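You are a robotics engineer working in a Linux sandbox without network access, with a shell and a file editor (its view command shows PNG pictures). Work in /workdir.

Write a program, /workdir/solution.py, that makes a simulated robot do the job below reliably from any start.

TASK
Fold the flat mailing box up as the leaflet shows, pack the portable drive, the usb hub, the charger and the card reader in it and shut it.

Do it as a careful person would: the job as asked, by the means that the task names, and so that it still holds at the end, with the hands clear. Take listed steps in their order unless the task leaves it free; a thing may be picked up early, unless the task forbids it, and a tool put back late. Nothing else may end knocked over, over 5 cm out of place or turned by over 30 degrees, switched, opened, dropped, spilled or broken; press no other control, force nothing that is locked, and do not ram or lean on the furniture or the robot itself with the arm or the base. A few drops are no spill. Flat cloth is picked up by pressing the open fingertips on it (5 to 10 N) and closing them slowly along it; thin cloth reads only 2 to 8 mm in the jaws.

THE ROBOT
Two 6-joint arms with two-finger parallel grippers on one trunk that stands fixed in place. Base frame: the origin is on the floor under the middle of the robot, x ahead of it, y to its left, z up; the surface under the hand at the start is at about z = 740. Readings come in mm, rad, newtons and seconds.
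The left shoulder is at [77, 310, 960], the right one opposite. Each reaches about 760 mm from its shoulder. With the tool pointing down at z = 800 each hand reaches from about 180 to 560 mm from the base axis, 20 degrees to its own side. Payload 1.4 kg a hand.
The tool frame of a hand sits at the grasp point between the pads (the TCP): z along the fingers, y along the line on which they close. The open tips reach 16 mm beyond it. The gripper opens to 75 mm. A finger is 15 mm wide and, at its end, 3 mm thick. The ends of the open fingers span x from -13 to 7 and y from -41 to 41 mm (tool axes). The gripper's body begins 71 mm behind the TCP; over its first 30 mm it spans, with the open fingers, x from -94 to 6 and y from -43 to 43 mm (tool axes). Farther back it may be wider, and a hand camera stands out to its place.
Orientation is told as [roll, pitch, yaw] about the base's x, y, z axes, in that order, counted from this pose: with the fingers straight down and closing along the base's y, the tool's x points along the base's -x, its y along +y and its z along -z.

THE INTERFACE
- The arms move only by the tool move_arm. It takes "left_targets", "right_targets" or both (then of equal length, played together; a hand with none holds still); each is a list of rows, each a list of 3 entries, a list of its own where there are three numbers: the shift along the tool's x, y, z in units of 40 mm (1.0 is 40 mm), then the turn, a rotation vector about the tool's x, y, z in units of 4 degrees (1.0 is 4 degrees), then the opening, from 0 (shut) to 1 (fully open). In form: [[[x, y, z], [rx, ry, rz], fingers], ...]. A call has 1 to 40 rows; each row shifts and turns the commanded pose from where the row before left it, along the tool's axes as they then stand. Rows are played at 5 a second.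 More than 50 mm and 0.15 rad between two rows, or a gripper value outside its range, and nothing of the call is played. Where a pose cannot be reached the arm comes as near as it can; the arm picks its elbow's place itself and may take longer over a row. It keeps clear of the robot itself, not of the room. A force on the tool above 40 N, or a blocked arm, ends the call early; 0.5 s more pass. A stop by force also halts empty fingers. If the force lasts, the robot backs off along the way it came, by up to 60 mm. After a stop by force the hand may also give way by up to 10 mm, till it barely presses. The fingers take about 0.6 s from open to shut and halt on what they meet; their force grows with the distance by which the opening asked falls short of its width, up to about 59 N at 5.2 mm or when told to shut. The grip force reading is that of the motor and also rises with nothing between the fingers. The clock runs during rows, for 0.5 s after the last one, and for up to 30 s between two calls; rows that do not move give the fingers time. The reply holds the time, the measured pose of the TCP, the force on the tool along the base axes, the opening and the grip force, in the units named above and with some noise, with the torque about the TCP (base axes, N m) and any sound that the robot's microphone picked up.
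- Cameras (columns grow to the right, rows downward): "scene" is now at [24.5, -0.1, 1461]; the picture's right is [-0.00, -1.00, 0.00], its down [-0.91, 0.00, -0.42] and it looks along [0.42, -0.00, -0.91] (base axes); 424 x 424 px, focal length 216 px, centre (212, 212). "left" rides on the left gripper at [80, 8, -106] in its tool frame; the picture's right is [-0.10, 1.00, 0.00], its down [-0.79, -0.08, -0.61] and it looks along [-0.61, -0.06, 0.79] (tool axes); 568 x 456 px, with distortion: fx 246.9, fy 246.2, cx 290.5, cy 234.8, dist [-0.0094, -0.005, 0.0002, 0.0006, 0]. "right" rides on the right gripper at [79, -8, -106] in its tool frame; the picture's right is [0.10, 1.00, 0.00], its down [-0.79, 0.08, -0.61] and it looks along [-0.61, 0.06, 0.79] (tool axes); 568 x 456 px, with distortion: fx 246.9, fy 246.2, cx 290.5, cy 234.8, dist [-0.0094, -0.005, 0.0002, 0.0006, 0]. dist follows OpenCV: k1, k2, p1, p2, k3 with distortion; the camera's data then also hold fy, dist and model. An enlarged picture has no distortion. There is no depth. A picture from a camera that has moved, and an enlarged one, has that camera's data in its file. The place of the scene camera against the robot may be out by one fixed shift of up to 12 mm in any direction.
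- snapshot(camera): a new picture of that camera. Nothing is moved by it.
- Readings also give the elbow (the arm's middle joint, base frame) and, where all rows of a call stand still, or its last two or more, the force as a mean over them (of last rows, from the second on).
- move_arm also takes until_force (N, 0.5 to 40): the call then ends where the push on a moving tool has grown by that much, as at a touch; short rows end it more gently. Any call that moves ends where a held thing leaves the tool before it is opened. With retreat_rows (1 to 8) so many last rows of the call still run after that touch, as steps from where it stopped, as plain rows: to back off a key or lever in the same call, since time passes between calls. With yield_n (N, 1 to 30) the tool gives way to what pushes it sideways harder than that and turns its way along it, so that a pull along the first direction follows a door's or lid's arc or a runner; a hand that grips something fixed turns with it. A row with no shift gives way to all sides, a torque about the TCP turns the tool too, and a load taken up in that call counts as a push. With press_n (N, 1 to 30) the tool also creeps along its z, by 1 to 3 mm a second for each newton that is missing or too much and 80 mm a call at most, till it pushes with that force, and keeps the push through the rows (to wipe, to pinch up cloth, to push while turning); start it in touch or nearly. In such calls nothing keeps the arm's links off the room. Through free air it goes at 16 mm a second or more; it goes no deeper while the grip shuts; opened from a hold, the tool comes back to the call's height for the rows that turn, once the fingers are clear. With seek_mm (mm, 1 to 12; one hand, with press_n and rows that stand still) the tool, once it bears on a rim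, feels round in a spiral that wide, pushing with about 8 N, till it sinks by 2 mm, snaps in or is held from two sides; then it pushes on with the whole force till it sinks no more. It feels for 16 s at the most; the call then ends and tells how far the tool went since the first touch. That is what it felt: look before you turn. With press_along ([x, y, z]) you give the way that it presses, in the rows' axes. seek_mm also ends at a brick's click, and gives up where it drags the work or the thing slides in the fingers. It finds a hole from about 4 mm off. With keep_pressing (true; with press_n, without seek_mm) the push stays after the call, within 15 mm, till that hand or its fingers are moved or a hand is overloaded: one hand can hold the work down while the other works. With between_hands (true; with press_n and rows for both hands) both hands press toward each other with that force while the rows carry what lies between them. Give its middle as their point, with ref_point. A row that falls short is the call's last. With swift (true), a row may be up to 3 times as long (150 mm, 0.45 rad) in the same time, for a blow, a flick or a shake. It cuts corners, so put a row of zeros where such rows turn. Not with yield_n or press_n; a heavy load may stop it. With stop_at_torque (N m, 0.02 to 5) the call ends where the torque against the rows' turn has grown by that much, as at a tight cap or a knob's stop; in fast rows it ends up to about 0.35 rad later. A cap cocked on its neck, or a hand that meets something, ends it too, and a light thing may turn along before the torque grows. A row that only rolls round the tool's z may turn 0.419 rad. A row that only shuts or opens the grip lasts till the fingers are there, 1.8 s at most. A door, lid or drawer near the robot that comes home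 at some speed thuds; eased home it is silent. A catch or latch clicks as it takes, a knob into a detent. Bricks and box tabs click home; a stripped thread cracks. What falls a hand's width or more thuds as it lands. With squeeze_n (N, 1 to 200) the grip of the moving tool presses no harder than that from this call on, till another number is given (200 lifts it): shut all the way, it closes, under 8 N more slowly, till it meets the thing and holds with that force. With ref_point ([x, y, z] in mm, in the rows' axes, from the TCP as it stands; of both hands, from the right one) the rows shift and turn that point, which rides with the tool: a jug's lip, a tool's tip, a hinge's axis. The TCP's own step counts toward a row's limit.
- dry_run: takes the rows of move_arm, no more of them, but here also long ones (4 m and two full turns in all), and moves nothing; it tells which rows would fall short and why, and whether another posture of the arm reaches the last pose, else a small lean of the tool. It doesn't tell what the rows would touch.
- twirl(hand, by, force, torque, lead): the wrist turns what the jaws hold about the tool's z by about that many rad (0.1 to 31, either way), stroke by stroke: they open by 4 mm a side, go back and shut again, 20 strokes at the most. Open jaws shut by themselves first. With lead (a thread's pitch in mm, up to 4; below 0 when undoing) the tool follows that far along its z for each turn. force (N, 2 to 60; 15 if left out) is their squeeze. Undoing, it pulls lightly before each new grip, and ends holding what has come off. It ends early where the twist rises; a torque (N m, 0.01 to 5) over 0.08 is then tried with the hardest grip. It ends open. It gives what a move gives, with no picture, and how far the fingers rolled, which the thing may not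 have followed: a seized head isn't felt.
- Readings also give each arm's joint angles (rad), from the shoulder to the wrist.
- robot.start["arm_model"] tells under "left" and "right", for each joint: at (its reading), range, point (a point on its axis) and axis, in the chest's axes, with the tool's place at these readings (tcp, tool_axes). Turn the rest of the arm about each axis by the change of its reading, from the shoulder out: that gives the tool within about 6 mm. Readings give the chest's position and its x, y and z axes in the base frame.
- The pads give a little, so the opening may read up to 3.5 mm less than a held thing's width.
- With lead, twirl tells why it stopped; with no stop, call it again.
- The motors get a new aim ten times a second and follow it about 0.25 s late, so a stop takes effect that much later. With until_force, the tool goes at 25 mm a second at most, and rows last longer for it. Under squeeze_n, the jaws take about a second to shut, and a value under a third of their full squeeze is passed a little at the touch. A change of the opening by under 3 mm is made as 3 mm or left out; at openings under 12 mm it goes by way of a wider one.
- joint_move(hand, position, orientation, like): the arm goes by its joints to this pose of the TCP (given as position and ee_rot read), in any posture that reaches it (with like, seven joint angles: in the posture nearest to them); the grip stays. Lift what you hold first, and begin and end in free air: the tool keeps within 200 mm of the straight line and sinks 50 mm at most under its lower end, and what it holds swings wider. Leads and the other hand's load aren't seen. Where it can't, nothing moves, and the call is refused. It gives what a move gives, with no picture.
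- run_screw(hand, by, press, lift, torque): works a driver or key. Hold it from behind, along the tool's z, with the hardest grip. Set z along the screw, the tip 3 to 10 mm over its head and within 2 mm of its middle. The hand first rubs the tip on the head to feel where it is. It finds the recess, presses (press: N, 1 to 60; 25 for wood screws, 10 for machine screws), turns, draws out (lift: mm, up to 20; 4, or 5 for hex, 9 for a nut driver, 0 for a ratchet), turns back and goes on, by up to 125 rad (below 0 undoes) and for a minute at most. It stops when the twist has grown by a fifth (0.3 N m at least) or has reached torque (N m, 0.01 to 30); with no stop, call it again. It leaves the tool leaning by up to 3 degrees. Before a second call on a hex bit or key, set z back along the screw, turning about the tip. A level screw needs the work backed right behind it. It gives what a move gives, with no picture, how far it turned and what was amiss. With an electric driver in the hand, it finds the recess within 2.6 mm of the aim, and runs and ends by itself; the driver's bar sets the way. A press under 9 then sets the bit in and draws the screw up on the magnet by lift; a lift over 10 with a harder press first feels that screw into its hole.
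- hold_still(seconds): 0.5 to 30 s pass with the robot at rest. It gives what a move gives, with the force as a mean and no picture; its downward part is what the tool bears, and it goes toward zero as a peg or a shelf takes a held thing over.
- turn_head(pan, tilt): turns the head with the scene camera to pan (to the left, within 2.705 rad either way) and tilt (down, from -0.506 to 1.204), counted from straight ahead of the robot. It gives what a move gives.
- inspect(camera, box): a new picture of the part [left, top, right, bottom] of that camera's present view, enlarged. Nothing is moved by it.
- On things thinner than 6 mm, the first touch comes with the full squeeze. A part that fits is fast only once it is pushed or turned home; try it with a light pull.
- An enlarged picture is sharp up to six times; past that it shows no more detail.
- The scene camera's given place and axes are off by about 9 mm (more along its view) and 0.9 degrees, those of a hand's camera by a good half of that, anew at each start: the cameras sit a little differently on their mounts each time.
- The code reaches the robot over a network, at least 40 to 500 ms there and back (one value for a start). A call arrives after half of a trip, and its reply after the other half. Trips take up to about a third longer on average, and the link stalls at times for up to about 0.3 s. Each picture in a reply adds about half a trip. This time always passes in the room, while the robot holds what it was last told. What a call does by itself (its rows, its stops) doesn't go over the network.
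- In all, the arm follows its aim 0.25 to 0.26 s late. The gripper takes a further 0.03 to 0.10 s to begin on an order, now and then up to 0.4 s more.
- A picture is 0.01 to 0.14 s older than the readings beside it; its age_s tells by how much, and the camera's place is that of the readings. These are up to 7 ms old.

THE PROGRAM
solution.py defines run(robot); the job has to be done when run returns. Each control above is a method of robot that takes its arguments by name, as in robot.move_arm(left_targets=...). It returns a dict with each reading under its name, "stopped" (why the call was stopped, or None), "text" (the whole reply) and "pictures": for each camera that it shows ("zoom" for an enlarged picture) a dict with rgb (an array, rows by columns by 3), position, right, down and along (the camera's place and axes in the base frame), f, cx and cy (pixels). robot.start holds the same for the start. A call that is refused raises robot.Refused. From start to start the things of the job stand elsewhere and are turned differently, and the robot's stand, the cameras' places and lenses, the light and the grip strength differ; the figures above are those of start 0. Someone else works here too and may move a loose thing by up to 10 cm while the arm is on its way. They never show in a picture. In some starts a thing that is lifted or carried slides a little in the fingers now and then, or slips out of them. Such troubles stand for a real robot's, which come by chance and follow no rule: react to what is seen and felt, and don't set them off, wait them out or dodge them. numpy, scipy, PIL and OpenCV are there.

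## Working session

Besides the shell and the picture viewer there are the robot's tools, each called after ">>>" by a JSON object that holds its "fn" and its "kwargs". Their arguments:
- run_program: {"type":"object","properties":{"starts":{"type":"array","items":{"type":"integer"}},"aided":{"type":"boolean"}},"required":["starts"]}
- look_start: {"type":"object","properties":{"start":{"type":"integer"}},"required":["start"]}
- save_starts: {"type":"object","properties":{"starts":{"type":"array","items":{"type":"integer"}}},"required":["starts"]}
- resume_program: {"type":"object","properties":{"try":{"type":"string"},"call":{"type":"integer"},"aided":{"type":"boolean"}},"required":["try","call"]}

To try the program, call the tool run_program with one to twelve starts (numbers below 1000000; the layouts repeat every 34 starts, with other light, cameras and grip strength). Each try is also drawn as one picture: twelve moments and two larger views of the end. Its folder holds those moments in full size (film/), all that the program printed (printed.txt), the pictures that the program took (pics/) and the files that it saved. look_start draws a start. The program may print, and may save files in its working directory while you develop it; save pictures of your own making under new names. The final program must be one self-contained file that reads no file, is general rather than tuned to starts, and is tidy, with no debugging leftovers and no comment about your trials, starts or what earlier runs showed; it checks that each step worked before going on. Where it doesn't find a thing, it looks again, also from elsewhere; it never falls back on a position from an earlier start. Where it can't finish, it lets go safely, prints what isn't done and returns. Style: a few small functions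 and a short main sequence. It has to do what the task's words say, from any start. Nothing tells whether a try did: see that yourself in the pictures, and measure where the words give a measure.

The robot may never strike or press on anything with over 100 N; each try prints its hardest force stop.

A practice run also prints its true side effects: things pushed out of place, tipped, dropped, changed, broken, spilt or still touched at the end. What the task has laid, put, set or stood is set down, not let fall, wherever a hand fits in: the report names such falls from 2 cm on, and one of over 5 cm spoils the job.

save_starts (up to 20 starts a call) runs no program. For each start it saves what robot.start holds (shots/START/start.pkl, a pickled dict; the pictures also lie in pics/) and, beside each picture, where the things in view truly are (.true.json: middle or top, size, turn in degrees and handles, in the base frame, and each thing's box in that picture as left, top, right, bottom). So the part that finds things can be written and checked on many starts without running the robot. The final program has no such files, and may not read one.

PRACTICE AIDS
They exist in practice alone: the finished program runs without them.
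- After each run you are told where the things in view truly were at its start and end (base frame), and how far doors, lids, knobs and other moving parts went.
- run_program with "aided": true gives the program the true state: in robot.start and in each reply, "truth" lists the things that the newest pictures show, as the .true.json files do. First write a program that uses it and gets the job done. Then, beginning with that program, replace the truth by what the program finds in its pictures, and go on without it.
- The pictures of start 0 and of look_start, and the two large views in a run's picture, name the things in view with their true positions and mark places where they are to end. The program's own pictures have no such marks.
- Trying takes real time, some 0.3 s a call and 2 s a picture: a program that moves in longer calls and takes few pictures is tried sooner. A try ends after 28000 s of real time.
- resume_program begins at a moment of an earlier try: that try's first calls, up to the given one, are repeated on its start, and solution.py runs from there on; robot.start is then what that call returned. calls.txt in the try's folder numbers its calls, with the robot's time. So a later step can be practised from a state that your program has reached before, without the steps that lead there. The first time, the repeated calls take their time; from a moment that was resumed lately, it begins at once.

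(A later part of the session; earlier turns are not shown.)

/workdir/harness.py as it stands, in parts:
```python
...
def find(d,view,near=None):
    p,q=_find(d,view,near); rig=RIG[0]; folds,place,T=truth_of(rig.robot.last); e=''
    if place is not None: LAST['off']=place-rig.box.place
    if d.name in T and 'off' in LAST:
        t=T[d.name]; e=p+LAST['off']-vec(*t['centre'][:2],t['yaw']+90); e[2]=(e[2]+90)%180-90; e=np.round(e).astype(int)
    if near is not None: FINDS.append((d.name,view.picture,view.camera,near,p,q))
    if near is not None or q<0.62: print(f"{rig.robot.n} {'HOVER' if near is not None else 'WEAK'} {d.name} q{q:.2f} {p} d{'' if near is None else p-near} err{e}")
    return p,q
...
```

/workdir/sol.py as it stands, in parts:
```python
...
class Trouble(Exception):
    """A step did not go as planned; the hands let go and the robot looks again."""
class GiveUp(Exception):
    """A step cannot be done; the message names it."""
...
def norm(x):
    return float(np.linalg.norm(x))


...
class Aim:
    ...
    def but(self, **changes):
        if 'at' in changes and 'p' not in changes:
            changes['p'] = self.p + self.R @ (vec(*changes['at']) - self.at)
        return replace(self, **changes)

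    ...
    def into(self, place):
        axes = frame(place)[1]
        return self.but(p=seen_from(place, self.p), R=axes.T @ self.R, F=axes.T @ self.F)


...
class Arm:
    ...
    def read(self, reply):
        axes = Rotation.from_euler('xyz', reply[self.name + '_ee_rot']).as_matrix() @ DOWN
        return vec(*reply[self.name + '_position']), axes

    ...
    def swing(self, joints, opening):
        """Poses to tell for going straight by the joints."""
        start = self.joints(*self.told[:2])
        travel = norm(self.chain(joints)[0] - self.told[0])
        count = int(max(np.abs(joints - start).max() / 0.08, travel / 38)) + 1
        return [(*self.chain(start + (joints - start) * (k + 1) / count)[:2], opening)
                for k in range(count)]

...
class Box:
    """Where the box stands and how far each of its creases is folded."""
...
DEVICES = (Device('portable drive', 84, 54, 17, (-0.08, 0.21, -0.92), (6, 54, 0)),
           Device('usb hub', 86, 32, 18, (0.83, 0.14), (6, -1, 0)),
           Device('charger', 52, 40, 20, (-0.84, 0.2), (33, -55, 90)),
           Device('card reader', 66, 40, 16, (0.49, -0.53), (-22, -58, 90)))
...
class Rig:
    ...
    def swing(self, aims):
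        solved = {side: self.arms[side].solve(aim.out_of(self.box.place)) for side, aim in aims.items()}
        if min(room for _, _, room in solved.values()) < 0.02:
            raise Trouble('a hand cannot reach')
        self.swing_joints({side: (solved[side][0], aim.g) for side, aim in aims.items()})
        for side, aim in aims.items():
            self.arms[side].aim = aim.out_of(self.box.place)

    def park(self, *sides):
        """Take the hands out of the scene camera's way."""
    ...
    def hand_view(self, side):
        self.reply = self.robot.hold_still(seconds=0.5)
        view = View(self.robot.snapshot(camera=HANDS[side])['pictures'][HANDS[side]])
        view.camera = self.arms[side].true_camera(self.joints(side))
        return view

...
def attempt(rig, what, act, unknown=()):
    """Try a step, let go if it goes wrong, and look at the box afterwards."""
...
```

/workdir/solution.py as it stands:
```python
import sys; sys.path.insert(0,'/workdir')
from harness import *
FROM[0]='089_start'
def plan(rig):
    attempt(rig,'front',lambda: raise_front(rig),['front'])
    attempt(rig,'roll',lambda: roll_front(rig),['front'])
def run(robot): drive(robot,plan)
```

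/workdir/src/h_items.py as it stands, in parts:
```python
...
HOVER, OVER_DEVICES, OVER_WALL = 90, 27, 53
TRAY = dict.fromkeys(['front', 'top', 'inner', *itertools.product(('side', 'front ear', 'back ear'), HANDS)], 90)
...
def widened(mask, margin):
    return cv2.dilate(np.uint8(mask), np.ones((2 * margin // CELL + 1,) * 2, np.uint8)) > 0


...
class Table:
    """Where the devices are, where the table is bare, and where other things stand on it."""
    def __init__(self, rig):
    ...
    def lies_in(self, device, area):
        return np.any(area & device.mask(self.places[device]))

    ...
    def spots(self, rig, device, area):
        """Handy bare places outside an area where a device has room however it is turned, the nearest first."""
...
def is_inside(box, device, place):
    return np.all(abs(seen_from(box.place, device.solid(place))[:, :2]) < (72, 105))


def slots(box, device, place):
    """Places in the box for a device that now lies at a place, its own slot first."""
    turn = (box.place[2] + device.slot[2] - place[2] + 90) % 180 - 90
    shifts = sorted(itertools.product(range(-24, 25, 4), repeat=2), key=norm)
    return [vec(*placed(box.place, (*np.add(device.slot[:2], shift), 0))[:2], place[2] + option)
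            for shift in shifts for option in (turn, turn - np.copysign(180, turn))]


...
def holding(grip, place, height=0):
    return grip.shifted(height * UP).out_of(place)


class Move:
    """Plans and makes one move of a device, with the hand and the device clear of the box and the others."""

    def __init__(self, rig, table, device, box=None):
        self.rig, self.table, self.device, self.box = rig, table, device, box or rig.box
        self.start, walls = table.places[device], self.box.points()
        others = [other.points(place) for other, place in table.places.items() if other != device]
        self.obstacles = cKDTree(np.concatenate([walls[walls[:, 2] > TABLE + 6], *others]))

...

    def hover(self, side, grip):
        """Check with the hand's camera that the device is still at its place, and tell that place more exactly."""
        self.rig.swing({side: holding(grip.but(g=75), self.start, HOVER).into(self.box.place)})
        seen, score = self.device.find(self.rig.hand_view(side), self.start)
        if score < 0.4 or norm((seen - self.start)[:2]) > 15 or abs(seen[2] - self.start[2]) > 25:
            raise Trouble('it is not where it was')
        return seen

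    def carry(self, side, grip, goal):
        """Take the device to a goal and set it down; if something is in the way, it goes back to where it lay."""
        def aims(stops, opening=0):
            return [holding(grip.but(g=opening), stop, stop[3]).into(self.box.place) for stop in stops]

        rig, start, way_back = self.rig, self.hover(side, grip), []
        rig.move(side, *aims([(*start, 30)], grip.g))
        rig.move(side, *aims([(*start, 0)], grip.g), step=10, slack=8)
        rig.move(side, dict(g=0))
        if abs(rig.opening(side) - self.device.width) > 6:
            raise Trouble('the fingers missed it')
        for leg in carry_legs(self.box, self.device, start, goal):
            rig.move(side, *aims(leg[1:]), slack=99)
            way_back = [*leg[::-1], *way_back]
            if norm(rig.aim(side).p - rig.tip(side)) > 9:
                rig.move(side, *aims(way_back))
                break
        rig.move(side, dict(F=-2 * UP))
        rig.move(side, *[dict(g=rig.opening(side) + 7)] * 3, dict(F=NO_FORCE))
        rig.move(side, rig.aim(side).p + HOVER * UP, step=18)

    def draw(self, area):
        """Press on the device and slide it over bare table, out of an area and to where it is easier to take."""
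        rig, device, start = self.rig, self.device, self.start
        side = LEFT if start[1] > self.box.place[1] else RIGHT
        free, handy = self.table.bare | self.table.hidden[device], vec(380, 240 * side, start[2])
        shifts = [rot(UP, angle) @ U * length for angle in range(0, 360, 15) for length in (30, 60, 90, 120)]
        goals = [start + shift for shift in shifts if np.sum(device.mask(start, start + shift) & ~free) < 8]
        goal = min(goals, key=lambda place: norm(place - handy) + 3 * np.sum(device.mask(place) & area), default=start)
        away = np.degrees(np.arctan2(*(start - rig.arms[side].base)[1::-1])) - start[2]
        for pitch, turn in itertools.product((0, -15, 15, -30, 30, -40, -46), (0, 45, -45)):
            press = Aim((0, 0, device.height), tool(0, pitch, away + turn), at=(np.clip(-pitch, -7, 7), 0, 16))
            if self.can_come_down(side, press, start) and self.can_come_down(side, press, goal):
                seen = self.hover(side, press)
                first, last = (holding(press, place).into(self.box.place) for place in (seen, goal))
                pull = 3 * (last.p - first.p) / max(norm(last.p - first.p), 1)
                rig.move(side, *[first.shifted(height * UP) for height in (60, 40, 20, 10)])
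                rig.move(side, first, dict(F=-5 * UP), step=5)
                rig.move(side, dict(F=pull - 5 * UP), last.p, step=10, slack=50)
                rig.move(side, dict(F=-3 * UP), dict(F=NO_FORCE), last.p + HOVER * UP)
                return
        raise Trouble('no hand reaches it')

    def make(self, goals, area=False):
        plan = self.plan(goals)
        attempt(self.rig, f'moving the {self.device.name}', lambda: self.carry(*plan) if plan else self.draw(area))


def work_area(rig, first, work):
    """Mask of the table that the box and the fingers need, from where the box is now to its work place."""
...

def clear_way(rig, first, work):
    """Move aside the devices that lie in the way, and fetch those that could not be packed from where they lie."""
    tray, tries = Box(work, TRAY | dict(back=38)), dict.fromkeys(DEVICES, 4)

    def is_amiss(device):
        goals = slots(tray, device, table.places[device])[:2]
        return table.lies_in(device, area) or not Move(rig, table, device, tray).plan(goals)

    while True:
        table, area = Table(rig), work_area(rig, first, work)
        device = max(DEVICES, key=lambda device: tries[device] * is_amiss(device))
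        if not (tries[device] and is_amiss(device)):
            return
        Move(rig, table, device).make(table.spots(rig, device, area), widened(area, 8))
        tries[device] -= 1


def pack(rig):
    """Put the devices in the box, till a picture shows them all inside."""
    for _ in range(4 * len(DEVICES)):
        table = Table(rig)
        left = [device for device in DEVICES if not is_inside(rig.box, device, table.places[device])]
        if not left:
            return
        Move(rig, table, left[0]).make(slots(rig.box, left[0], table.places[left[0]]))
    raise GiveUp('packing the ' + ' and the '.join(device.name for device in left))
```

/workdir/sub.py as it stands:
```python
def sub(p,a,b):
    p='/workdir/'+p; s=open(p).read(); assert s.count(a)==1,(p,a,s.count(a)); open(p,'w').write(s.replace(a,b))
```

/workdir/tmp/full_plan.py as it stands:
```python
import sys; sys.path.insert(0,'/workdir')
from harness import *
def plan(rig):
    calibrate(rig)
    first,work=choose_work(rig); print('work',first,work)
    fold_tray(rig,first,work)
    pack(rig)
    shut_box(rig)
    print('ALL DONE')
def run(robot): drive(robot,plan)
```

```bash
cd /workdir; cat > tmp/t.py <<'EOF'
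from sub import sub
f='src/h_items.py'
sub(f,'''    def hover(self, side, grip):
        """Check with the hand's camera that the device is still at its place, and tell that place more exactly."""
        self.rig.swing({side: holding(grip.but(g=75), self.start, HOVER).into(self.box.place)})
        seen, score = self.device.find(self.rig.hand_view(side), self.start)
        if score < 0.4 or norm((seen - self.start)[:2]) > 15 or abs(seen[2] - self.start[2]) > 25:
            raise Trouble('it is not where it was')
        return seen
''','''    def hover(self, side, grip):
        self.rig.park(-side)
        self.rig.swing({side: holding(grip.but(g=75), self.start, HOVER).into(self.box.place)})

    def look_closely(self, side, grip):
        """Check with the hand's camera that the device is still at its place, and tell that place more exactly.

        After two tries the scene camera's word is taken for it.
        """
        self.hover(side, grip)
        seen, score = self.device.find(self.rig.hand_view(side), self.start)
        if score > 0.4 and norm((seen - self.start)[:2]) < 15 and abs(seen[2] - self.start[2]) < 25:
            return seen
        if self.tries < 2:
            raise Trouble('it is not where it was')
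        return self.start
''')
sub(f,'''    def __init__(self, rig, table, device, box=None):
        self.rig, self.table, self.device, self.box = rig, table, device, box or rig.box
''','''    def __init__(self, rig, table, device, tries=0, box=None):
        self.rig, self.table, self.device, self.tries, self.box = rig, table, device, tries, box or rig.box
''')
sub(f,'''        rig, start, way_back = self.rig, self.hover(side, grip), []
''','''        rig, start, way_back = self.rig, self.start, []
        self.hover(side, grip)
''')
sub(f,'''                seen = self.hover(side, press)
                first, last = (holding(press, place).into(self.box.place) for place in (seen, goal))
''','''                self.look_closely(side, press)
                first, last = (holding(press, place).into(self.box.place) for place in (start, goal))
''')
sub(f,'''        plan = self.plan(goals)
        attempt(self.rig, f'moving the {self.device.name}', lambda: self.carry(*plan) if plan else self.draw(area))
''','''        """Carry the device to one of the goals; where that cannot be done, or keeps failing, draw it nearer."""
        def act():
            plan = self.tries % 4 < 3 and self.plan(goals)
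            if plan:
                self.start = self.look_closely(*plan[:2])
                plan = self.plan(goals)
            return self.carry(*plan) if plan else self.draw(area)

        attempt(self.rig, f'moving the {self.device.name}', act)
''')
s=open(f).read(); a=s.index('def clear_way')
s=s[:a]+'''def clear_way(rig, first, work):
    """Move aside the devices that lie in the way, and fetch those that could not be packed from where they lie."""
    tray, tries = Box(work, TRAY | dict(back=38)), dict.fromkeys(DEVICES, 0)

    def is_amiss(device):
        goals = slots(tray, device, table.places[device])[:2]
        return table.lies_in(device, area) or not Move(rig, table, device, box=tray).plan(goals)

    while True:
        table, area = Table(rig), work_area(rig, first, work)
        amiss = [device for device in DEVICES if tries[device] < 4 and is_amiss(device)]
        if not amiss:
            return
        device = min(amiss, key=tries.get)
        Move(rig, table, device, tries[device]).make(table.spots(rig, device, area), widened(area, 8))
        tries[device] += 1


def pack(rig):
    """Put the devices in the box, till a picture shows them all inside."""
    tries = dict.fromkeys(DEVICES, 0)
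    while True:
        table = Table(rig)
        left = [device for device in DEVICES if not is_inside(rig.box, device, table.places[device])]
        if not left:
            return
        device = min(left, key=lambda device: tries[device] // 3)
        if tries[device] == 9:
            raise GiveUp('packing the ' + ' and the '.join(device.name for device in left))
        Move(rig, table, device, tries[device]).make(slots(rig.box, device, table.places[device]))
        tries[device] += 1


'''
open(f,'w').write(s)
EOF
./rp.sh tmp/t.py; ./build.sh; grep -n "Move(" evalplan.py harness.py dry.py; cat evalplan.py | head -60
```

```text
1746 sol.py
"""offline: staging and packing plans on the saved overviews (pictures are repainted after each move)"""
from evalitems import *
import fake2,sol,copy
ims=[]; _draw=Move.draw
for n in (NS if len(sys.argv)<2 else map(int,sys.argv[1:])):
    v,place,tp,T=load(n); rig=Rig(fake2.Fake(n)); rig.box=Box(place); t0=time.time()
    rig.scene_view=lambda *a:v
    sol.Table=Table; table=Table(rig); off=(tp-place)*[1,1,0]
    # shift everything to the true frame
    k=np.round(off[:2]/CELL).astype(int); rig.box.place=place+off
    table.bare=np.roll(table.bare,k,(0,1)); table.clutter=np.roll(table.clutter,k,(0,1)); table.places={d:p+off for d,p in table.places.items()}
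    sol.Table=lambda rig:table; log=[]; old=dict(table.places); moves=[]
    def fake_carry(self,side,grip,goal):
        d=self.device; p=table.places[d]; pitch=np.degrees(np.arccos(-grip.R[2,2])); skew=(np.degrees(np.arctan2(grip.R[0,1],grip.R[1,1]))+90)%180-90
        log.append(f"{d.name.split()[-1][:3]}{'L' if side>0 else 'R'} p{pitch:.0f}"+(f' s{skew:.0f}' if abs(skew)>1 else '')+(f' a{grip.p[0]:.0f}' if grip.p[0] else '')+(f" b{table.brushes(grip.out_of(p)):.1f}" if table.brushes(grip.out_of(p))>0.05 else '')+(f' ->{goal[0]:.0f},{goal[1]:.0f}' if not is_inside(rig.box,d,goal) else f" off{norm(seen_from(rig.box.place,goal)[:2]-d.slot[:2]):.0f}")+f' t{goal[2]-p[2]:.0f}')
        table.bare=table.bare|(cv2.dilate(np.uint8(d.mask(table.places[d])),np.ones((7,7)))>0); table.places[d]=goal; table.bare&=cv2.dilate(np.uint8(d.mask(table.places[d])),np.ones((7,7)))==0; table.hidden[d]=widened(d.mask(goal),12)
    Move.carry=fake_carry; table.hidden={d:np.roll(m,k,(0,1)) for d,m in table.hidden.items()}
    def hover(self,side,grip): self.side,self.grip=side,grip; return self.start
    def draw(self,area):
        got=[]; rig.move=lambda side,*g,**k: got.append(g); _draw(self,area); goal=vec(*placed(rig.box.place,got[2][1])[:2],self.start[2]); log.append('DRAW'); fake_carry(self,self.side,self.grip,goal)
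    Move.hover=hover; Move.draw=draw; rig.let_go=lambda:None; rig.look=lambda *a:None
    bare0=table.bare.copy()
    first,work=choose_work(rig); area=work_area(rig,first,work); clear_way(rig,first,work)
    left=[d.name for d in DEVICES if np.any(table.lies_in(d,area))]; staged=dict(table.places)
    log.append('||'); rig.box=Box(work,TRAY|dict(back=38))
    try:
        pack(rig)
    except GiveUp as e: log.append(repr(e))
    print(n,HANDS[first],work[:2],'; '.join(log),'STILL' if left else '',left or '',f'{time.time()-t0:.0f}s')
    im=np.dstack([bare0*110+area*70,bare0*110+table.clutter*0,bare0*110+table.clutter*140]).astype(np.uint8)
    for d in DEVICES:
        im[grid_mask(d.solid(old[d])[:4])>0]=(0,200,200); im[grid_mask(d.solid(staged[d])[:4])>0]=(0,255,0)
    im=np.ascontiguousarray(im[::-1,::-1][40:205,20:255]); cv2.putText(im,str(n),(3,15),0,0.5,(255,255,255)); ims.append(im)
while len(ims)%4: ims.append(0*ims[0])
cv2.imwrite('tmp/a.png',cv2.resize(np.vstack([np.hstack(ims[i:i+4]) for i in range(0,len(ims),4)]),None,fx=1.5,fy=1.5))
```

```bash
cd /workdir; sed -i 's/Move.hover=hover;/Move.look_closely=hover;/' evalplan.py; python3 evalplan.py 2 7 3 1 2>&1 | tail -5; cp tmp/full_plan.py solution.py
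```

```text
2 right [371. -75.] DRAW; hubL p30 s-74 ->510,173 t0; chaR p20 ->528,-334 t0; ||; driL p0 off0 t48; hubL p10 b0.7 off0 t-87; chaR p10 off0 t-24; reaR p0 off0 t19   7s
7 right [371. -75.] driL p0 ->348,170 t0; DRAW; hubL p40 s85 ->521,136 t0; ||; driL p0 off0 t54; hubL p20 b0.6 off0 t-66; chaR p0 off0 t0; reaR p0 off0 t123   6s
3 left [351.   0.] ||; driL p0 off0 t86; hubL p20 b0.1 off0 t33; chaR p0 off0 t45; reaR p20 off0 t87   3s
1 left [371.  25.] ||; driL p0 off0 t-82; hubL p0 off0 t81; chaR p0 off0 t98; reaR p10 off0 t-36   4s
```

>>> {"fn": "run_program", "kwargs": {"starts": [2,7,3,1], "aided": true}}

```text
start 2: the program ran to its end; ended at 1122 s after 601 calls; force stops 0; side effects: none; picture: runs/095_start2/film.png
truly, at the start (base frame, mm): flat mailing box middle [443.0, -112.0, 741.0], turned -82.0 degrees; portable drive middle [369.0, 210.0, 748.0], turned 43.0 degrees; flat mailing box inside top [445.0, -112.0, 743.0], turned -82.0 degrees; usb hub middle [612.0, 113.0, 749.0], turned 172.0 degrees; charger middle [606.0, -281.0, 750.0], turned -168.0 degrees; card reader middle [329.0, -325.0, 748.0], turned 160.0 degrees; flat mailing box right front ear middle [363.0, -248.0, 741.0], turned to -0.0 degrees (shut 90.0, open 0.0); flat mailing box wall top middle [324.0, -128.0, 741.0], turned to -0.0 degrees (shut 90.0, open 0.0); flat mailing box front wall middle [350.0, -124.0, 741.0], turned to -0.0 degrees (shut 90.0, open 0.0); flat mailing box inner wall middle [299.0, -131.0, 741.0], turned to 0.0 degrees (shut 90.0, open 0.0); flat mailing box right side middle [459.0, -235.0, 741.0], turned to 0.0 degrees (shut 90.0, open 0.0); flat mailing box left front ear middle [331.0, -2.0, 741.0], turned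 to -0.0 degrees (shut 90.0, open 0.0); flat mailing box left side middle [427.0, 11.0, 741.0], turned to 0.0 degrees (shut 90.0, open 0.0); flat mailing box right back ear middle [552.0, -223.0, 741.0], turned to 0.0 degrees (shut 90.0, open 0.0); flat mailing box back wall middle [537.0, -100.0, 741.0], turned to -0.0 degrees (shut 90.0, open 0.0); flat mailing box left back ear middle [520.0, 23.0, 741.0], turned to 0.0 degrees (shut 90.0, open 0.0)
truly, at the end (base frame, mm): flat mailing box middle [385.0, 65.0, 741.0], turned -179.0 degrees; flat mailing box inside top [385.0, 63.0, 743.0], turned -179.0 degrees; usb hub middle [383.0, 60.0, 752.0], turned 1.0 degrees; key brush middle [295.0, 445.0, 781.0], turned -90.0 degrees; air bulb middle [295.0, 385.0, 784.0], turned -90.0 degrees; lens pen middle [295.0, 505.0, 773.0], turned -90.0 degrees; purple cloth middle [496.0, 296.0, 760.0], its own corners [[442.0, 222.0, 742.0], [510.0, 269.0, 741.0], [621.0, 291.0, 741.0], [391.0, 377.0, 741.0]], 31% lying open; flat mailing box wall top middle [383.0, 133.0, 787.0], turned to 88.6 degrees (shut 90.0, open 0.0); flat mailing box front wall middle [383.0, 136.0, 764.0], turned to 89.4 degrees (shut 90.0, open 0.0); flat mailing box inner wall middle [383.0, 129.0, 765.0], turned to 90.5 degrees (shut 90.0, open 0.0); flat mailing box lid flap middle [383.0, 125.0, 762.0], turned to 84.4 degrees (shut 90.0, open 0.0); kit tray middle [476.0, 540.0, 753.0], turned -90.0 degrees; flat mailing box right side middle [283.0, 62.0, 764.0], turned to 89.7 degrees (shut 90.0, open 0.0); flat mailing box right lid wing middle [289.0, 57.0, 766.0], turned to 94.1 degrees (shut 90.0, open 0.0); flat mailing box lid middle [385.0, 58.0, 783.0], turned to 95.2 degrees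 (shut 90.0, open 0.0); supply tester middle [220.0, -760.0, 751.0], turned -176.0 degrees
truly, parts that move: flat mailing box right front ear turns from 90 (shut) to 0 (open) degrees: -0 at the start, -28.9 to 151.9 on the way, 89.6 at the end; flat mailing box wall top turns from 90 (shut) to 0 (open) degrees: -0 at the start, -0 to 98.5 on the way, 88.6 at the end; flat mailing box front wall turns from 90 (shut) to 0 (open) degrees: -0 at the start, -0 to 104.1 on the way, 89.4 at the end; flat mailing box inner wall turns from 90 (shut) to 0 (open) degrees: 0 at the start, 0 to 111.6 on the way, 90.5 at the end; flat mailing box right side turns from 90 (shut) to 0 (open) degrees: 0 at the start, 0 to 147.7 on the way, 89.7 at the end; flat mailing box left front ear turns from 90 (shut) to 0 (open) degrees: -0 at the start, -32.4 to 158.1 on the way, 89.6 at the end; flat mailing box left side turns from 90 (shut) to 0 (open) degrees: 0 at the start, 0 to 148.7 on the way, 91.5 at the end; flat mailing box right back ear turns from 90 (shut) to 0 (open) degrees: 0 at the start, -28.9 to 172.1 on the way, 89.5 at the end
work -1 [371. -75.   0.]
369 roll_front:1235 r[-67 -68 5] lag[-2 -2 2] F[0 1 12] o8.8 IW=98 WT=83 @372,-84,1 tilt1  heard: click, click
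ALL DONE
end t=1122 calls=601 real=1555 cpu=65

start 7: the program ran to its end; ended at 1001 s after 611 calls; force stops 0; side effects: none; picture: runs/095_start7/film.png
truly, at the start (base frame, mm): flat mailing box middle [451.0, -150.0, 741.0], turned -85.0 degrees; portable drive middle [338.0, 90.0, 748.0], turned 36.0 degrees; flat mailing box inside top [453.0, -150.0, 743.0], turned -85.0 degrees; usb hub middle [635.0, 104.0, 749.0], turned 156.0 degrees; charger middle [346.0, -340.0, 750.0], turned 169.0 degrees; card reader middle [501.0, -372.0, 748.0], turned -123.0 degrees; flat mailing box left front ear middle [344.0, -35.0, 741.0], turned to -0.0 degrees (shut 90.0, open 0.0); flat mailing box right front ear middle [365.0, -282.0, 741.0], turned to -0.0 degrees (shut 90.0, open 0.0); flat mailing box inner wall middle [306.0, -163.0, 741.0], turned to 0.0 degrees (shut 90.0, open 0.0); flat mailing box wall top middle [331.0, -161.0, 741.0], turned to -0.0 degrees (shut 90.0, open 0.0); flat mailing box front wall middle [357.0, -158.0, 741.0], turned to -0.0 degrees (shut 90.0, open 0.0); flat mailing box left side middle [440.0, -27.0, 741.0], turned to 0.0 degrees (shut 90.0, open 0.0); flat mailing box right side middle [462.0, -274.0, 741.0], turned to 0.0 degrees (shut 90.0, open 0.0); flat mailing box left back ear middle [534.0, -19.0, 741.0], turned to 0.0 degrees (shut 90.0, open 0.0); flat mailing box right back ear middle [555.0, -266.0, 741.0], turned to 0.0 degrees (shut 90.0, open 0.0); flat mailing box back wall middle [545.0, -142.0, 741.0], turned to -0.0 degrees (shut 90.0, open 0.0)
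truly, at the end (base frame, mm): flat mailing box middle [382.0, 72.0, 741.0], turned -179.0 degrees; usb hub middle [382.0, 70.0, 752.0], turned 1.0 degrees; key brush middle [295.0, 395.0, 781.0], turned -90.0 degrees; lens pen middle [295.0, 455.0, 773.0], turned -90.0 degrees; air bulb middle [295.0, 335.0, 784.0], turned -90.0 degrees; flat mailing box wall top middle [382.0, 141.0, 787.0], turned to 89.0 degrees (shut 90.0, open 0.0); flat mailing box lid flap middle [382.0, 132.0, 784.0], turned to 90.6 degrees (shut 90.0, open 0.0); flat mailing box front wall middle [381.0, 144.0, 764.0], turned to 89.4 degrees (shut 90.0, open 0.0); flat mailing box inner wall middle [382.0, 137.0, 765.0], turned to 90.1 degrees (shut 90.0, open 0.0); kit tray middle [476.0, 490.0, 753.0], turned -90.0 degrees; purple cloth middle [496.0, 245.0, 759.0], its own corners [[444.0, 168.0, 741.0], [509.0, 218.0, 741.0], [622.0, 242.0, 741.0], [390.0, 327.0, 741.0]], 31% lying open; flat mailing box right lid wing middle [287.0, 68.0, 778.0], turned to 94.1 degrees (shut 90.0, open 0.0); flat mailing box right side middle [281.0, 71.0, 764.0], turned to 89.3 degrees (shut 90.0, open 0.0); flat mailing box lid middle [382.0, 64.0, 794.0], turned to 86.6 degrees (shut 90.0, open 0.0); flat mailing box left lid wing middle [478.0, 70.0, 778.0], turned to 94.4 degrees (shut 90.0, open 0.0); flat mailing box left side middle [483.0, 74.0, 764.0], turned to 91.0 degrees (shut 90.0, open 0.0)
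truly, parts that move: flat mailing box left front ear turns from 90 (shut) to 0 (open) degrees: -0 at the start, -33.1 to 159.7 on the way, 89.6 at the end; flat mailing box right front ear turns from 90 (shut) to 0 (open) degrees: -0 at the start, -34.7 to 159.7 on the way, 89.6 at the end; flat mailing box inner wall turns from 90 (shut) to 0 (open) degrees: 0 at the start, 0 to 111.1 on the way, 90.1 at the end; flat mailing box wall top turns from 90 (shut) to 0 (open) degrees: -0 at the start, -0 to 98.5 on the way, 89 at the end; flat mailing box front wall turns from 90 (shut) to 0 (open) degrees: -0 at the start, -0 to 109.2 on the way, 89.4 at the end; flat mailing box left side turns from 90 (shut) to 0 (open) degrees: 0 at the start, 0 to 148.8 on the way, 91 at the end; flat mailing box right side turns from 90 (shut) to 0 (open) degrees: 0 at the start, 0 to 149.4 on the way, 89.3 at the end; flat mailing box left back ear turns from 90 (shut) to 0 (open) degrees: 0 at the start, -33 to 172.1 on the way, 89.4 at the end
work -1 [371. -75.   0.]
363 roll_front:1235 r[-68 -67 6] lag[-1 -3 1] F[0 1 12] o9.0 IW=96 WT=84 @377,-86,2 tilt1  heard: click, click
moving the charger: the fingers missed it
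ALL DONE
end t=1001 calls=611 real=1482 cpu=65

start 3: the program ran to its end; ended at 1009 s after 615 calls; force stops 0; side effects: none; picture: runs/095_start3/film.png
truly, at the start (base frame, mm): flat mailing box middle [348.0, 3.0, 741.0], turned -66.0 degrees; portable drive middle [285.0, 271.0, 748.0], turned -176.0 degrees; flat mailing box inside top [350.0, 4.0, 743.0], turned -66.0 degrees; usb hub middle [583.0, 273.0, 749.0], turned -127.0 degrees; charger middle [342.0, -235.0, 750.0], turned 131.0 degrees; card reader middle [574.0, -212.0, 748.0], turned 97.0 degrees; flat mailing box left back ear middle [383.0, 154.0, 741.0], turned to 0.0 degrees (shut 90.0, open 0.0); flat mailing box right front ear middle [311.0, -150.0, 741.0], turned to -0.0 degrees (shut 90.0, open 0.0); flat mailing box right side middle [399.0, -110.0, 741.0], turned to 0.0 degrees (shut 90.0, open 0.0); flat mailing box left side middle [297.0, 116.0, 741.0], turned to 0.0 degrees (shut 90.0, open 0.0); flat mailing box left lid wing middle [472.0, 183.0, 741.0], turned to 0.0 degrees (shut 90.0, open 0.0); flat mailing box back wall middle [434.0, 41.0, 741.0], turned to -0.0 degrees (shut 90.0, open 0.0); flat mailing box right back ear middle [484.0, -72.0, 741.0], turned to 0.0 degrees (shut 90.0, open 0.0); flat mailing box front wall middle [262.0, -36.0, 741.0], turned to -0.0 degrees (shut 90.0, open 0.0); flat mailing box wall top middle [239.0, -46.0, 741.0], turned to -0.0 degrees (shut 90.0, open 0.0); flat mailing box left front ear middle [209.0, 77.0, 741.0], turned to -0.0 degrees (shut 90.0, open 0.0)
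truly, at the end (base frame, mm): flat mailing box middle [401.0, 77.0, 741.0], turned -179.0 degrees; portable drive middle [459.0, 75.0, 751.0], turned -178.0 degrees; flat mailing box inside top [401.0, 76.0, 743.0], turned -179.0 degrees; usb hub middle [403.0, 68.0, 752.0], turned -179.0 degrees; charger middle [343.0, 50.0, 753.0], turned 92.0 degrees; card reader middle [340.0, 101.0, 751.0], turned 91.0 degrees; air bulb middle [245.0, 485.0, 784.0], turned -90.0 degrees; key brush middle [245.0, 545.0, 781.0], turned -90.0 degrees; purple cloth middle [446.0, 396.0, 760.0], its own corners [[392.0, 322.0, 742.0], [460.0, 369.0, 741.0], [571.0, 391.0, 741.0], [341.0, 477.0, 741.0]], 31% lying open; lens pen middle [245.0, 605.0, 773.0], turned -90.0 degrees; flat mailing box wall top middle [399.0, 146.0, 787.0], turned to 87.0 degrees (shut 90.0, open 0.0); flat mailing box front wall middle [399.0, 149.0, 764.0], turned to 89.4 degrees (shut 90.0, open 0.0); flat mailing box inner wall middle [399.0, 142.0, 765.0], turned to 92.1 degrees (shut 90.0, open 0.0); supply tester middle [170.0, -660.0, 751.0], turned -176.0 degrees; flat mailing box right side middle [299.0, 75.0, 764.0], turned to 89.0 degrees (shut 90.0, open 0.0); flat mailing box lid flap middle [402.0, 22.0, 917.0], turned to 42.3 degrees (shut 90.0, open 0.0)
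truly, parts that move: flat mailing box left back ear turns from 90 (shut) to 0 (open) degrees: 0 at the start, -55.6 to 172 on the way, 113.6 at the end; flat mailing box right front ear turns from 90 (shut) to 0 (open) degrees: -0 at the start, -29.6 to 153 on the way, 89.6 at the end; flat mailing box right side turns from 90 (shut) to 0 (open) degrees: 0 at the start, 0 to 147.9 on the way, 89 at the end; flat mailing box left side turns from 90 (shut) to 0 (open) degrees: 0 at the start, 0 to 155.2 on the way, 89 at the end; flat mailing box left lid wing turns from 90 (shut) to 0 (open) degrees: 0 at the start, 0 to 172 on the way, 89.5 at the end; flat mailing box back wall turns from 90 (shut) to 0 (open) degrees: -0 at the start, -1 to 90.6 on the way, 65.7 at the end; flat mailing box right back ear turns from 90 (shut) to 0 (open) degrees: 0 at the start, -29.6 to 172.1 on the way, 91.3 at the end; flat mailing box front wall turns from 90 (shut) to 0 (open) degrees: -0 at the start, -0 to 105 on the way, 89.4 at the end
work 1 [351.   0.   0.]
328 roll_front:1235 r[-71 -70 4] lag[2 0 3] F[1 1 13] o9.0 IW=99 WT=82 @361,8,2 tilt1  heard: click, click
   TROUBLE in play: stopped in row 7 (right hand): the arm was blocked (hand on something outside); the commanded pose is now the measured one
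folding the lid wings: stopped in row 7 (right hand): the arm was blocked (hand on something outside); the commanded pose is now the measured one
   TROUBLE in play: stopped in row 5 (left hand): the arm was blocked (hand on something outside); the commanded pose is now the measured one
folding the tuck flap: stopped in row 5 (left hand): the arm was blocked (hand on something outside); the commanded pose is now the measured one
shutting the lid: the right hand is not where it should be
shutting the lid: the right hand is not where it should be
shutting the lid: the right hand is not where it should be
ENDED GiveUp('shutting the lid') [('plan', 8), ('shut_box', 1732), ('ensure', 1692)]
end t=1009 calls=615 real=1448 cpu=58

start 1: the program ran to its end; ended at 968 s after 519 calls; force stops 1, the hardest at 40 N; side effects: none; picture: runs/095_start1/film.png
truly, at the start (base frame, mm): flat mailing box middle [379.0, 31.0, 741.0], turned -93.0 degrees; portable drive middle [301.0, 248.0, 748.0], turned 171.0 degrees; flat mailing box inside top [381.0, 31.0, 743.0], turned -93.0 degrees; usb hub middle [391.0, 274.0, 749.0], turned -171.0 degrees; charger middle [383.0, -193.0, 750.0], turned -93.0 degrees; card reader middle [550.0, -190.0, 748.0], turned 34.0 degrees; flat mailing box right front ear middle [276.0, -87.0, 741.0], turned to -0.0 degrees (shut 90.0, open 0.0); flat mailing box right side middle [372.0, -93.0, 741.0], turned to 0.0 degrees (shut 90.0, open 0.0); flat mailing box front wall middle [285.0, 36.0, 741.0], turned to -0.0 degrees (shut 90.0, open 0.0); flat mailing box wall top middle [259.0, 38.0, 741.0], turned to -0.0 degrees (shut 90.0, open 0.0); flat mailing box inner wall middle [234.0, 39.0, 741.0], turned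 to -0.0 degrees (shut 90.0, open 0.0); flat mailing box right back ear middle [466.0, -98.0, 741.0], turned to 0.0 degrees (shut 90.0, open 0.0); flat mailing box left front ear middle [290.0, 160.0, 741.0], turned to -0.0 degrees (shut 90.0, open 0.0); flat mailing box back wall middle [474.0, 26.0, 741.0], turned to -0.0 degrees (shut 90.0, open 0.0); flat mailing box left side middle [386.0, 155.0, 741.0], turned to 0.0 degrees (shut 90.0, open 0.0); flat mailing box right lid wing middle [559.0, -93.0, 741.0], turned to 0.0 degrees (shut 90.0, open 0.0)
truly, at the end (base frame, mm): flat mailing box middle [346.0, -3.0, 741.0], turned -90.0 degrees; portable drive middle [351.0, 50.0, 751.0], turned 90.0 degrees; flat mailing box inside top [347.0, -3.0, 743.0], turned -90.0 degrees; usb hub middle [347.0, -4.0, 752.0], turned -90.0 degrees; charger middle [378.0, -61.0, 753.0], turned 1.0 degrees; card reader middle [322.0, -64.0, 751.0], turned -180.0 degrees; air bulb middle [295.0, 485.0, 784.0], turned -90.0 degrees; key brush middle [295.0, 545.0, 781.0], turned -90.0 degrees; lens pen middle [295.0, 605.0, 773.0], turned -90.0 degrees; purple cloth middle [496.0, 396.0, 760.0], its own corners [[442.0, 322.0, 742.0], [510.0, 369.0, 741.0], [621.0, 391.0, 741.0], [391.0, 477.0, 741.0]], 31% lying open; supply tester middle [220.0, -660.0, 751.0], turned -176.0 degrees; flat mailing box right side middle [346.0, -105.0, 764.0], turned to 89.4 degrees (shut 90.0, open 0.0); flat mailing box left side middle [345.0, 98.0, 764.0], turned to 91.6 degrees (shut 90.0, open 0.0); flat mailing box right front ear middle [277.0, -77.0, 764.0], turned to 89.6 degrees (shut 90.0, open 0.0); wide supply plug middle [76.0, -656.0, 745.0], turned 165.0 degrees; flat mailing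 box right back ear middle [416.0, -79.0, 764.0], turned to 86.3 degrees (shut 90.0, open 0.0)
truly, parts that move: flat mailing box right front ear turns from 90 (shut) to 0 (open) degrees: -0 at the start, -50.1 to 158.5 on the way, 89.6 at the end; flat mailing box right side turns from 90 (shut) to 0 (open) degrees: 0 at the start, 0 to 153.8 on the way, 89.4 at the end; flat mailing box front wall turns from 90 (shut) to 0 (open) degrees: -0 at the start, -0 to 102.3 on the way, 89.4 at the end; flat mailing box wall top turns from 90 (shut) to 0 (open) degrees: -0 at the start, -0 to 98.6 on the way, 90.2 at the end; flat mailing box inner wall turns from 90 (shut) to 0 (open) degrees: -0 at the start, -0 to 110.9 on the way, 88.8 at the end; flat mailing box right back ear turns from 90 (shut) to 0 (open) degrees: 0 at the start, -50 to 172.1 on the way, 86.3 at the end; flat mailing box left front ear turns from 90 (shut) to 0 (open) degrees: -0 at the start, -38.8 to 153.2 on the way, 89.6 at the end; flat mailing box back wall turns from 90 (shut) to 0 (open) degrees: -0 at the start, -1.2 to 34.5 on the way, 4.1 at the end
work 1 [371.  25.   0.]
317 roll_front:1235 r[-70 -67 7] lag[1 -3 0] F[0 1 14] o8.8 IW=95 WT=86 @376,35,-1 tilt1  heard: click, click
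   TROUBLE in play: stopped in row 4 (left hand): the force on the tool passed its limit at 40 N (the readings are from after the stop); the commanded pose is now the measured one
folding the lid wings: stopped in row 4 (left hand): the force on the tool passed its limit at 40 N (the readings are from after the stop); the commanded pose is now the measured one
ENDED GiveUp('folding the lid wings') [('plan', 8), ('shut_box', 1728), ('ensure', 1692)]
end t=967 calls=519 real=1361 cpu=55
```

```bash
cd /workdir; grep -n "lay_lid_back\|slide_box" runs/095_start7/trace.txt | tail -3 | cut -c1-100; tail -42 runs/095_start7/trace.txt | cut -c1-200; echo; tail -32 runs/095_start2/trace.txt | cut -c1-200
```

```text
303:513 lay_lid_back:1552 r[178 -73 5] lag[8 3 6] F[-2 0 3] BW=0 
304:514 lay_lid_back:1554 r[158 -71 75] lag[1 1 1] F[1 0 0] BW=8 
347:565 slide_box:1026 r[17 136 29] lag[3 1 -1] F[-2 -3 0] o8.8 @381,58,-89 dri:435,53,11,y1 hub:381
565 slide_box:1026 r[17 136 29] lag[3 1 -1] F[-2 -3 0] o8.8 @381,58,-89 dri:435,53,11,y1 hub:381,55,12,y1 cha:323,28,13,y91 rea:320,84,11,y92 
566 release_wall:1009 r[-67 -15 80] lag[-1 0 3] F[0 0 -1] o29.8  
568 t920 LOOK q0.82 [377.8  62.2 -88.3] true-[ 4.2 -4.2 -0.7]  0.3s
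571 come_down:976 r[305 -2 12] lag[-2 2 1] F[0 -1 0]  
572 touch_table:982 r[305 -4 -2] lag[-2 4 5] F[-1 0 3]  
573 fold_flap:1587 r[282 1 0] lag[-1 -1 0] F[3 1 1]  
574 fold_flap:1588 l[183 -1 32] lag[0 1 0] F[-2 -1 0]  
575 fold_flap:1589 l[178 -6 6] lag[5 6 -4] F[-4 -2 7] r[279 -1 1] lag[2 1 -1] F[1 0 -3] L=4 LF=8 BW=-0 
576 fold_flap:1591 l[173 -10 -5] lag[10 10 7] F[-2 0 25] r[278 -2 1] lag[3 2 -1] F[2 0 -4] L=0 LF=21 
577 sweep:1572 r[263 -1 19] lag[4 1 -10] F[8 0 -1] LF=58 
578 sweep:1572 r[261 -1 22] lag[-3 1 3] F[6 1 -4] LF=65 
579 sweep:1572 r[255 -1 24] lag[-2 1 3] F[6 1 -3] LF=79 
580 sweep:1572 r[242 1 33] lag[5 -1 -4] F[4 1 0] LF=106 
581 fold_flap:1604 r[302 -1 70] lag[-1 1 0] F[0 -1 -1] LF=52 
582 lift_off:971 l[183 2 83] lag[0 -2 -3] F[0 -1 -1] BW=4 
584 t949 LOOK q0.85 [377.8  61.8 -88.4] true-[ 4.2 -3.8 -0.6] LF=56(52) BW=6(nan) 0.5s
586 hold_down:966 l[-69 -1 56] lag[1 1 1] F[0 0 0]  
587 hold_down:967 l[-70 -2 47] lag[2 2 0] F[-1 -1 12]  
589 come_down:976 r[298 -3 6] lag[-2 3 2] F[-1 -1 0]  
590 swing_lid_over:1650 r[229 -3 7] lag[-1 3 1] F[2 1 0] LF=56 
591 swing_lid_over:1651 r[13 -4 147] lag[1 4 3] F[2 -1 0] LF=52 L=32 
592 swing_lid_over:1653 r[6 -5 84] lag[4 5 0] F[0 -1 2] L=62 BW=91 
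593 swing_lid_over:1654 l[-124 2 126] lag[-1 -2 -1] F[0 1 -1]  
594 shut_lid:1661 l[-27 -1 109] lag[0 1 0] F[0 0 1] o41.0  GAP29
595 shut_lid:1662 l[-34 -2 97] lag[4 2 4] F[2 1 0] o41.2 r[17 -5 89] lag[-2 5 3] F[0 1 -1] L=66 
596 shut_lid:1664 r[82 -2 34] lag[-1 2 1] F[0 0 0]  
597 shut_lid:1668 l[-33 -2 96] lag[3 2 4] F[0 1 1] o38.2 r[72 0 34] lag[0 0 1] F[1 -1 0] LF=55 
598 shut_lid:1668 l[-31 -3 94] lag[1 3 2] F[-2 -1 1] o35.5 r[71 0 35] lag[0 0 0] F[5 0 0] LF=72 L=68 
599 shut_lid:1668 l[-30 -3 90] lag[0 3 3] F[-4 0 2] o32.5 r[68 0 35] lag[0 0 0] F[5 -1 0] LF=95 @382,60,-89 
600 shut_lid:1668 l[-30 -3 87] lag[1 3 4] F[-5 -1 2] o30.0 r[68 0 35] lag[0 0 0] F[9 -1 -1] LF=110 L=72 
601 shut_lid:1668 l[-31 -3 83] lag[-1 3 2] F[-5 0 2] o30.0 r[66 0 35] lag[1 0 0] F[8 -2 0] LF=117 L=74 @382,62,-90 dri:436,56,11,y0 hub:382,59,12,y1 cha:323,32,13,y90 rea:320,87,11,y92 
602 shut_lid:1668 l[-29 -3 80] lag[-5 3 -1] F[-5 1 2] o29.8 r[66 0 35] lag[1 0 0] F[6 -2 1] LF=123 
603 shut_lid:1668 l[-30 -3 77] lag[-6 3 -3] F[-4 0 2] o30.0 r[66 0 35] lag[2 0 0] F[5 -1 1]  
604 shut_lid:1668 l[-31 -3 72] lag[-6 3 -4] F[-1 0 2] o31.0 r[66 0 35] lag[4 0 0] F[1 1 0] LF=122 L=78 @382,64,-89 
605 shut_lid:1673 l[-37 -2 70] lag[-4 2 -2] F[1 0 2] o31.2 r[75 -2 34] lag[1 2 1] F[-1 1 0] LF=110 BW=87 L=83 dri:435,59,11,y1 rea:320,90,11,y92 
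606 shut_lid:1674 r[-9 -3 61] lag[-2 3 1] F[1 0 5]  GAP17
607 shut_lid:1675 l[-149 0 119] lag[-1 0 1] F[0 0 -1] o33.8 LF=91 RBE=89 LBE=89 @382,70,-89 dri:435,65,11,y1 hub:382,68,12,y1 cha:323,41,13,y91 rea:320,96,11,y92 
608 shut_lid:1676 r[-11 -4 53] lag[-2 4 -5] F[2 0 16] L=87 
609 lift_off:971 r[-11 -5 76] lag[-2 5 4] F[0 0 -1] @382,72,-89 
611 t1001 LOOK q0.87 [379.   76.2 -89. ] true-[ 3.  -4.2  0. ] BW=86(nan) L=88(nan) 0.6s
ALL DONE
end t=1001 calls=611 real=1482 cpu=65

568 sweep:1572 r[258 0 23] lag[-2 0 3] F[5 2 -5] LF=71 
569 sweep:1572 r[250 0 27] lag[0 0 1] F[6 1 -2] LF=91 
570 sweep:1572 r[243 0 27] lag[3 0 1] F[5 1 0] LF=107 
571 fold_flap:1604 r[303 -1 67] lag[-2 1 3] F[0 -1 0] LF=53 
572 lift_off:971 l[184 0 81] lag[-1 0 -1] F[2 0 -1] BW=4 
574 t1067 LOOK q0.85 [381.   56.8 -88.4] true-[ 3.   1.2 -0.6] LF=62(53) BW=7(nan) 0.4s
576 hold_down:966 l[-68 -2 54] lag[0 2 2] F[0 -1 2]  
577 hold_down:967 l[-69 -2 45] lag[1 2 2] F[0 1 13]  
579 come_down:976 r[300 -2 3] lag[-5 2 5] F[-1 0 1]  
580 swing_lid_over:1650 r[230 -2 4] lag[-2 2 4] F[1 1 -1] LF=56 
581 swing_lid_over:1651 r[14 -2 146] lag[0 2 4] F[2 -1 -1] LF=53 L=30 
582 swing_lid_over:1653 r[6 -3 82] lag[3 3 2] F[-1 0 2] L=62 BW=91 
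583 swing_lid_over:1654 l[-124 -1 124] lag[-1 1 1] F[0 -1 -1]  
584 shut_lid:1661 l[-25 -2 108] lag[-2 2 1] F[1 0 0] o41.5  GAP30
585 shut_lid:1662 l[-32 -3 96] lag[2 3 6] F[2 1 1] o41.5 r[17 -4 88] lag[-2 4 4] F[-1 2 0] L=65 
586 shut_lid:1664 r[84 -2 32] lag[-3 2 3] F[1 0 0]  
587 shut_lid:1668 l[-32 -3 95] lag[2 3 5] F[0 2 1] o38.6 r[71 0 33] lag[2 0 2] F[2 -2 0] LF=56 L=67 
588 shut_lid:1668 l[-31 -4 92] lag[1 4 5] F[-1 0 1] o35.8 r[70 0 34] lag[1 0 1] F[3 0 -2] LF=72 L=69 
589 shut_lid:1668 l[-30 -4 89] lag[0 4 4] F[-4 -1 3] o32.9 r[69 0 33] lag[0 0 2] F[6 -3 2] LF=90 L=71 
590 shut_lid:1668 l[-30 -4 85] lag[1 4 6] F[-5 -1 1] o30.2 r[69 0 34] lag[-1 0 1] F[8 -1 0] LF=106 L=73 
591 shut_lid:1668 l[-30 -5 81] lag[-1 5 4] F[-5 0 2] o30.2 r[68 0 34] lag[-1 0 1] F[7 0 2] LF=113 L=75 
592 shut_lid:1668 l[-31 -4 77] lag[-2 4 3] F[-5 1 2] o30.2 r[68 0 34] lag[0 0 1] F[7 -1 2] LF=115 L=77 
593 shut_lid:1668 l[-31 -5 73] lag[-4 5 1] F[-4 1 2] o30.2 r[68 0 34] lag[0 0 1] F[6 0 1] L=79 
594 shut_lid:1668 l[-32 -4 72] lag[-5 4 -4] F[-4 -2 3] o33.1 r[69 0 33] lag[0 0 2] F[5 0 1] LF=110 
595 shut_lid:1673 l[-36 -4 71] lag[-6 4 -3] F[2 -1 3] o32.8 r[79 -2 31] lag[-3 2 4] F[-2 2 0] LF=102 BW=86 L=84 RBE=89 LBE=89 
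596 shut_lid:1674 r[-6 -4 60] lag[-6 4 3] F[2 -1 4]  GAP20
597 shut_lid:1675 l[-150 -1 120] lag[0 1 0] F[0 -1 0] o33.1 LF=91 @385,65,-89 dri:441,61,11,y2 hub:384,60,12,y1 cha:330,36,13,y91 rea:325,92,11,y91 
598 shut_lid:1676 r[-7 -5 42] lag[-6 5 6] F[1 0 15] L=95 LF=84 
599 lift_off:971 r[-10 -2 76] lag[-3 2 4] F[0 0 -1]  
601 t1122 LOOK q0.83 [381.2  62.8 -88.8] true-[ 3.8  2.2 -0.2] BW=90(nan) L=92(nan) 0.5s
ALL DONE
end t=1122 calls=601 real=1555 cpu=65
```

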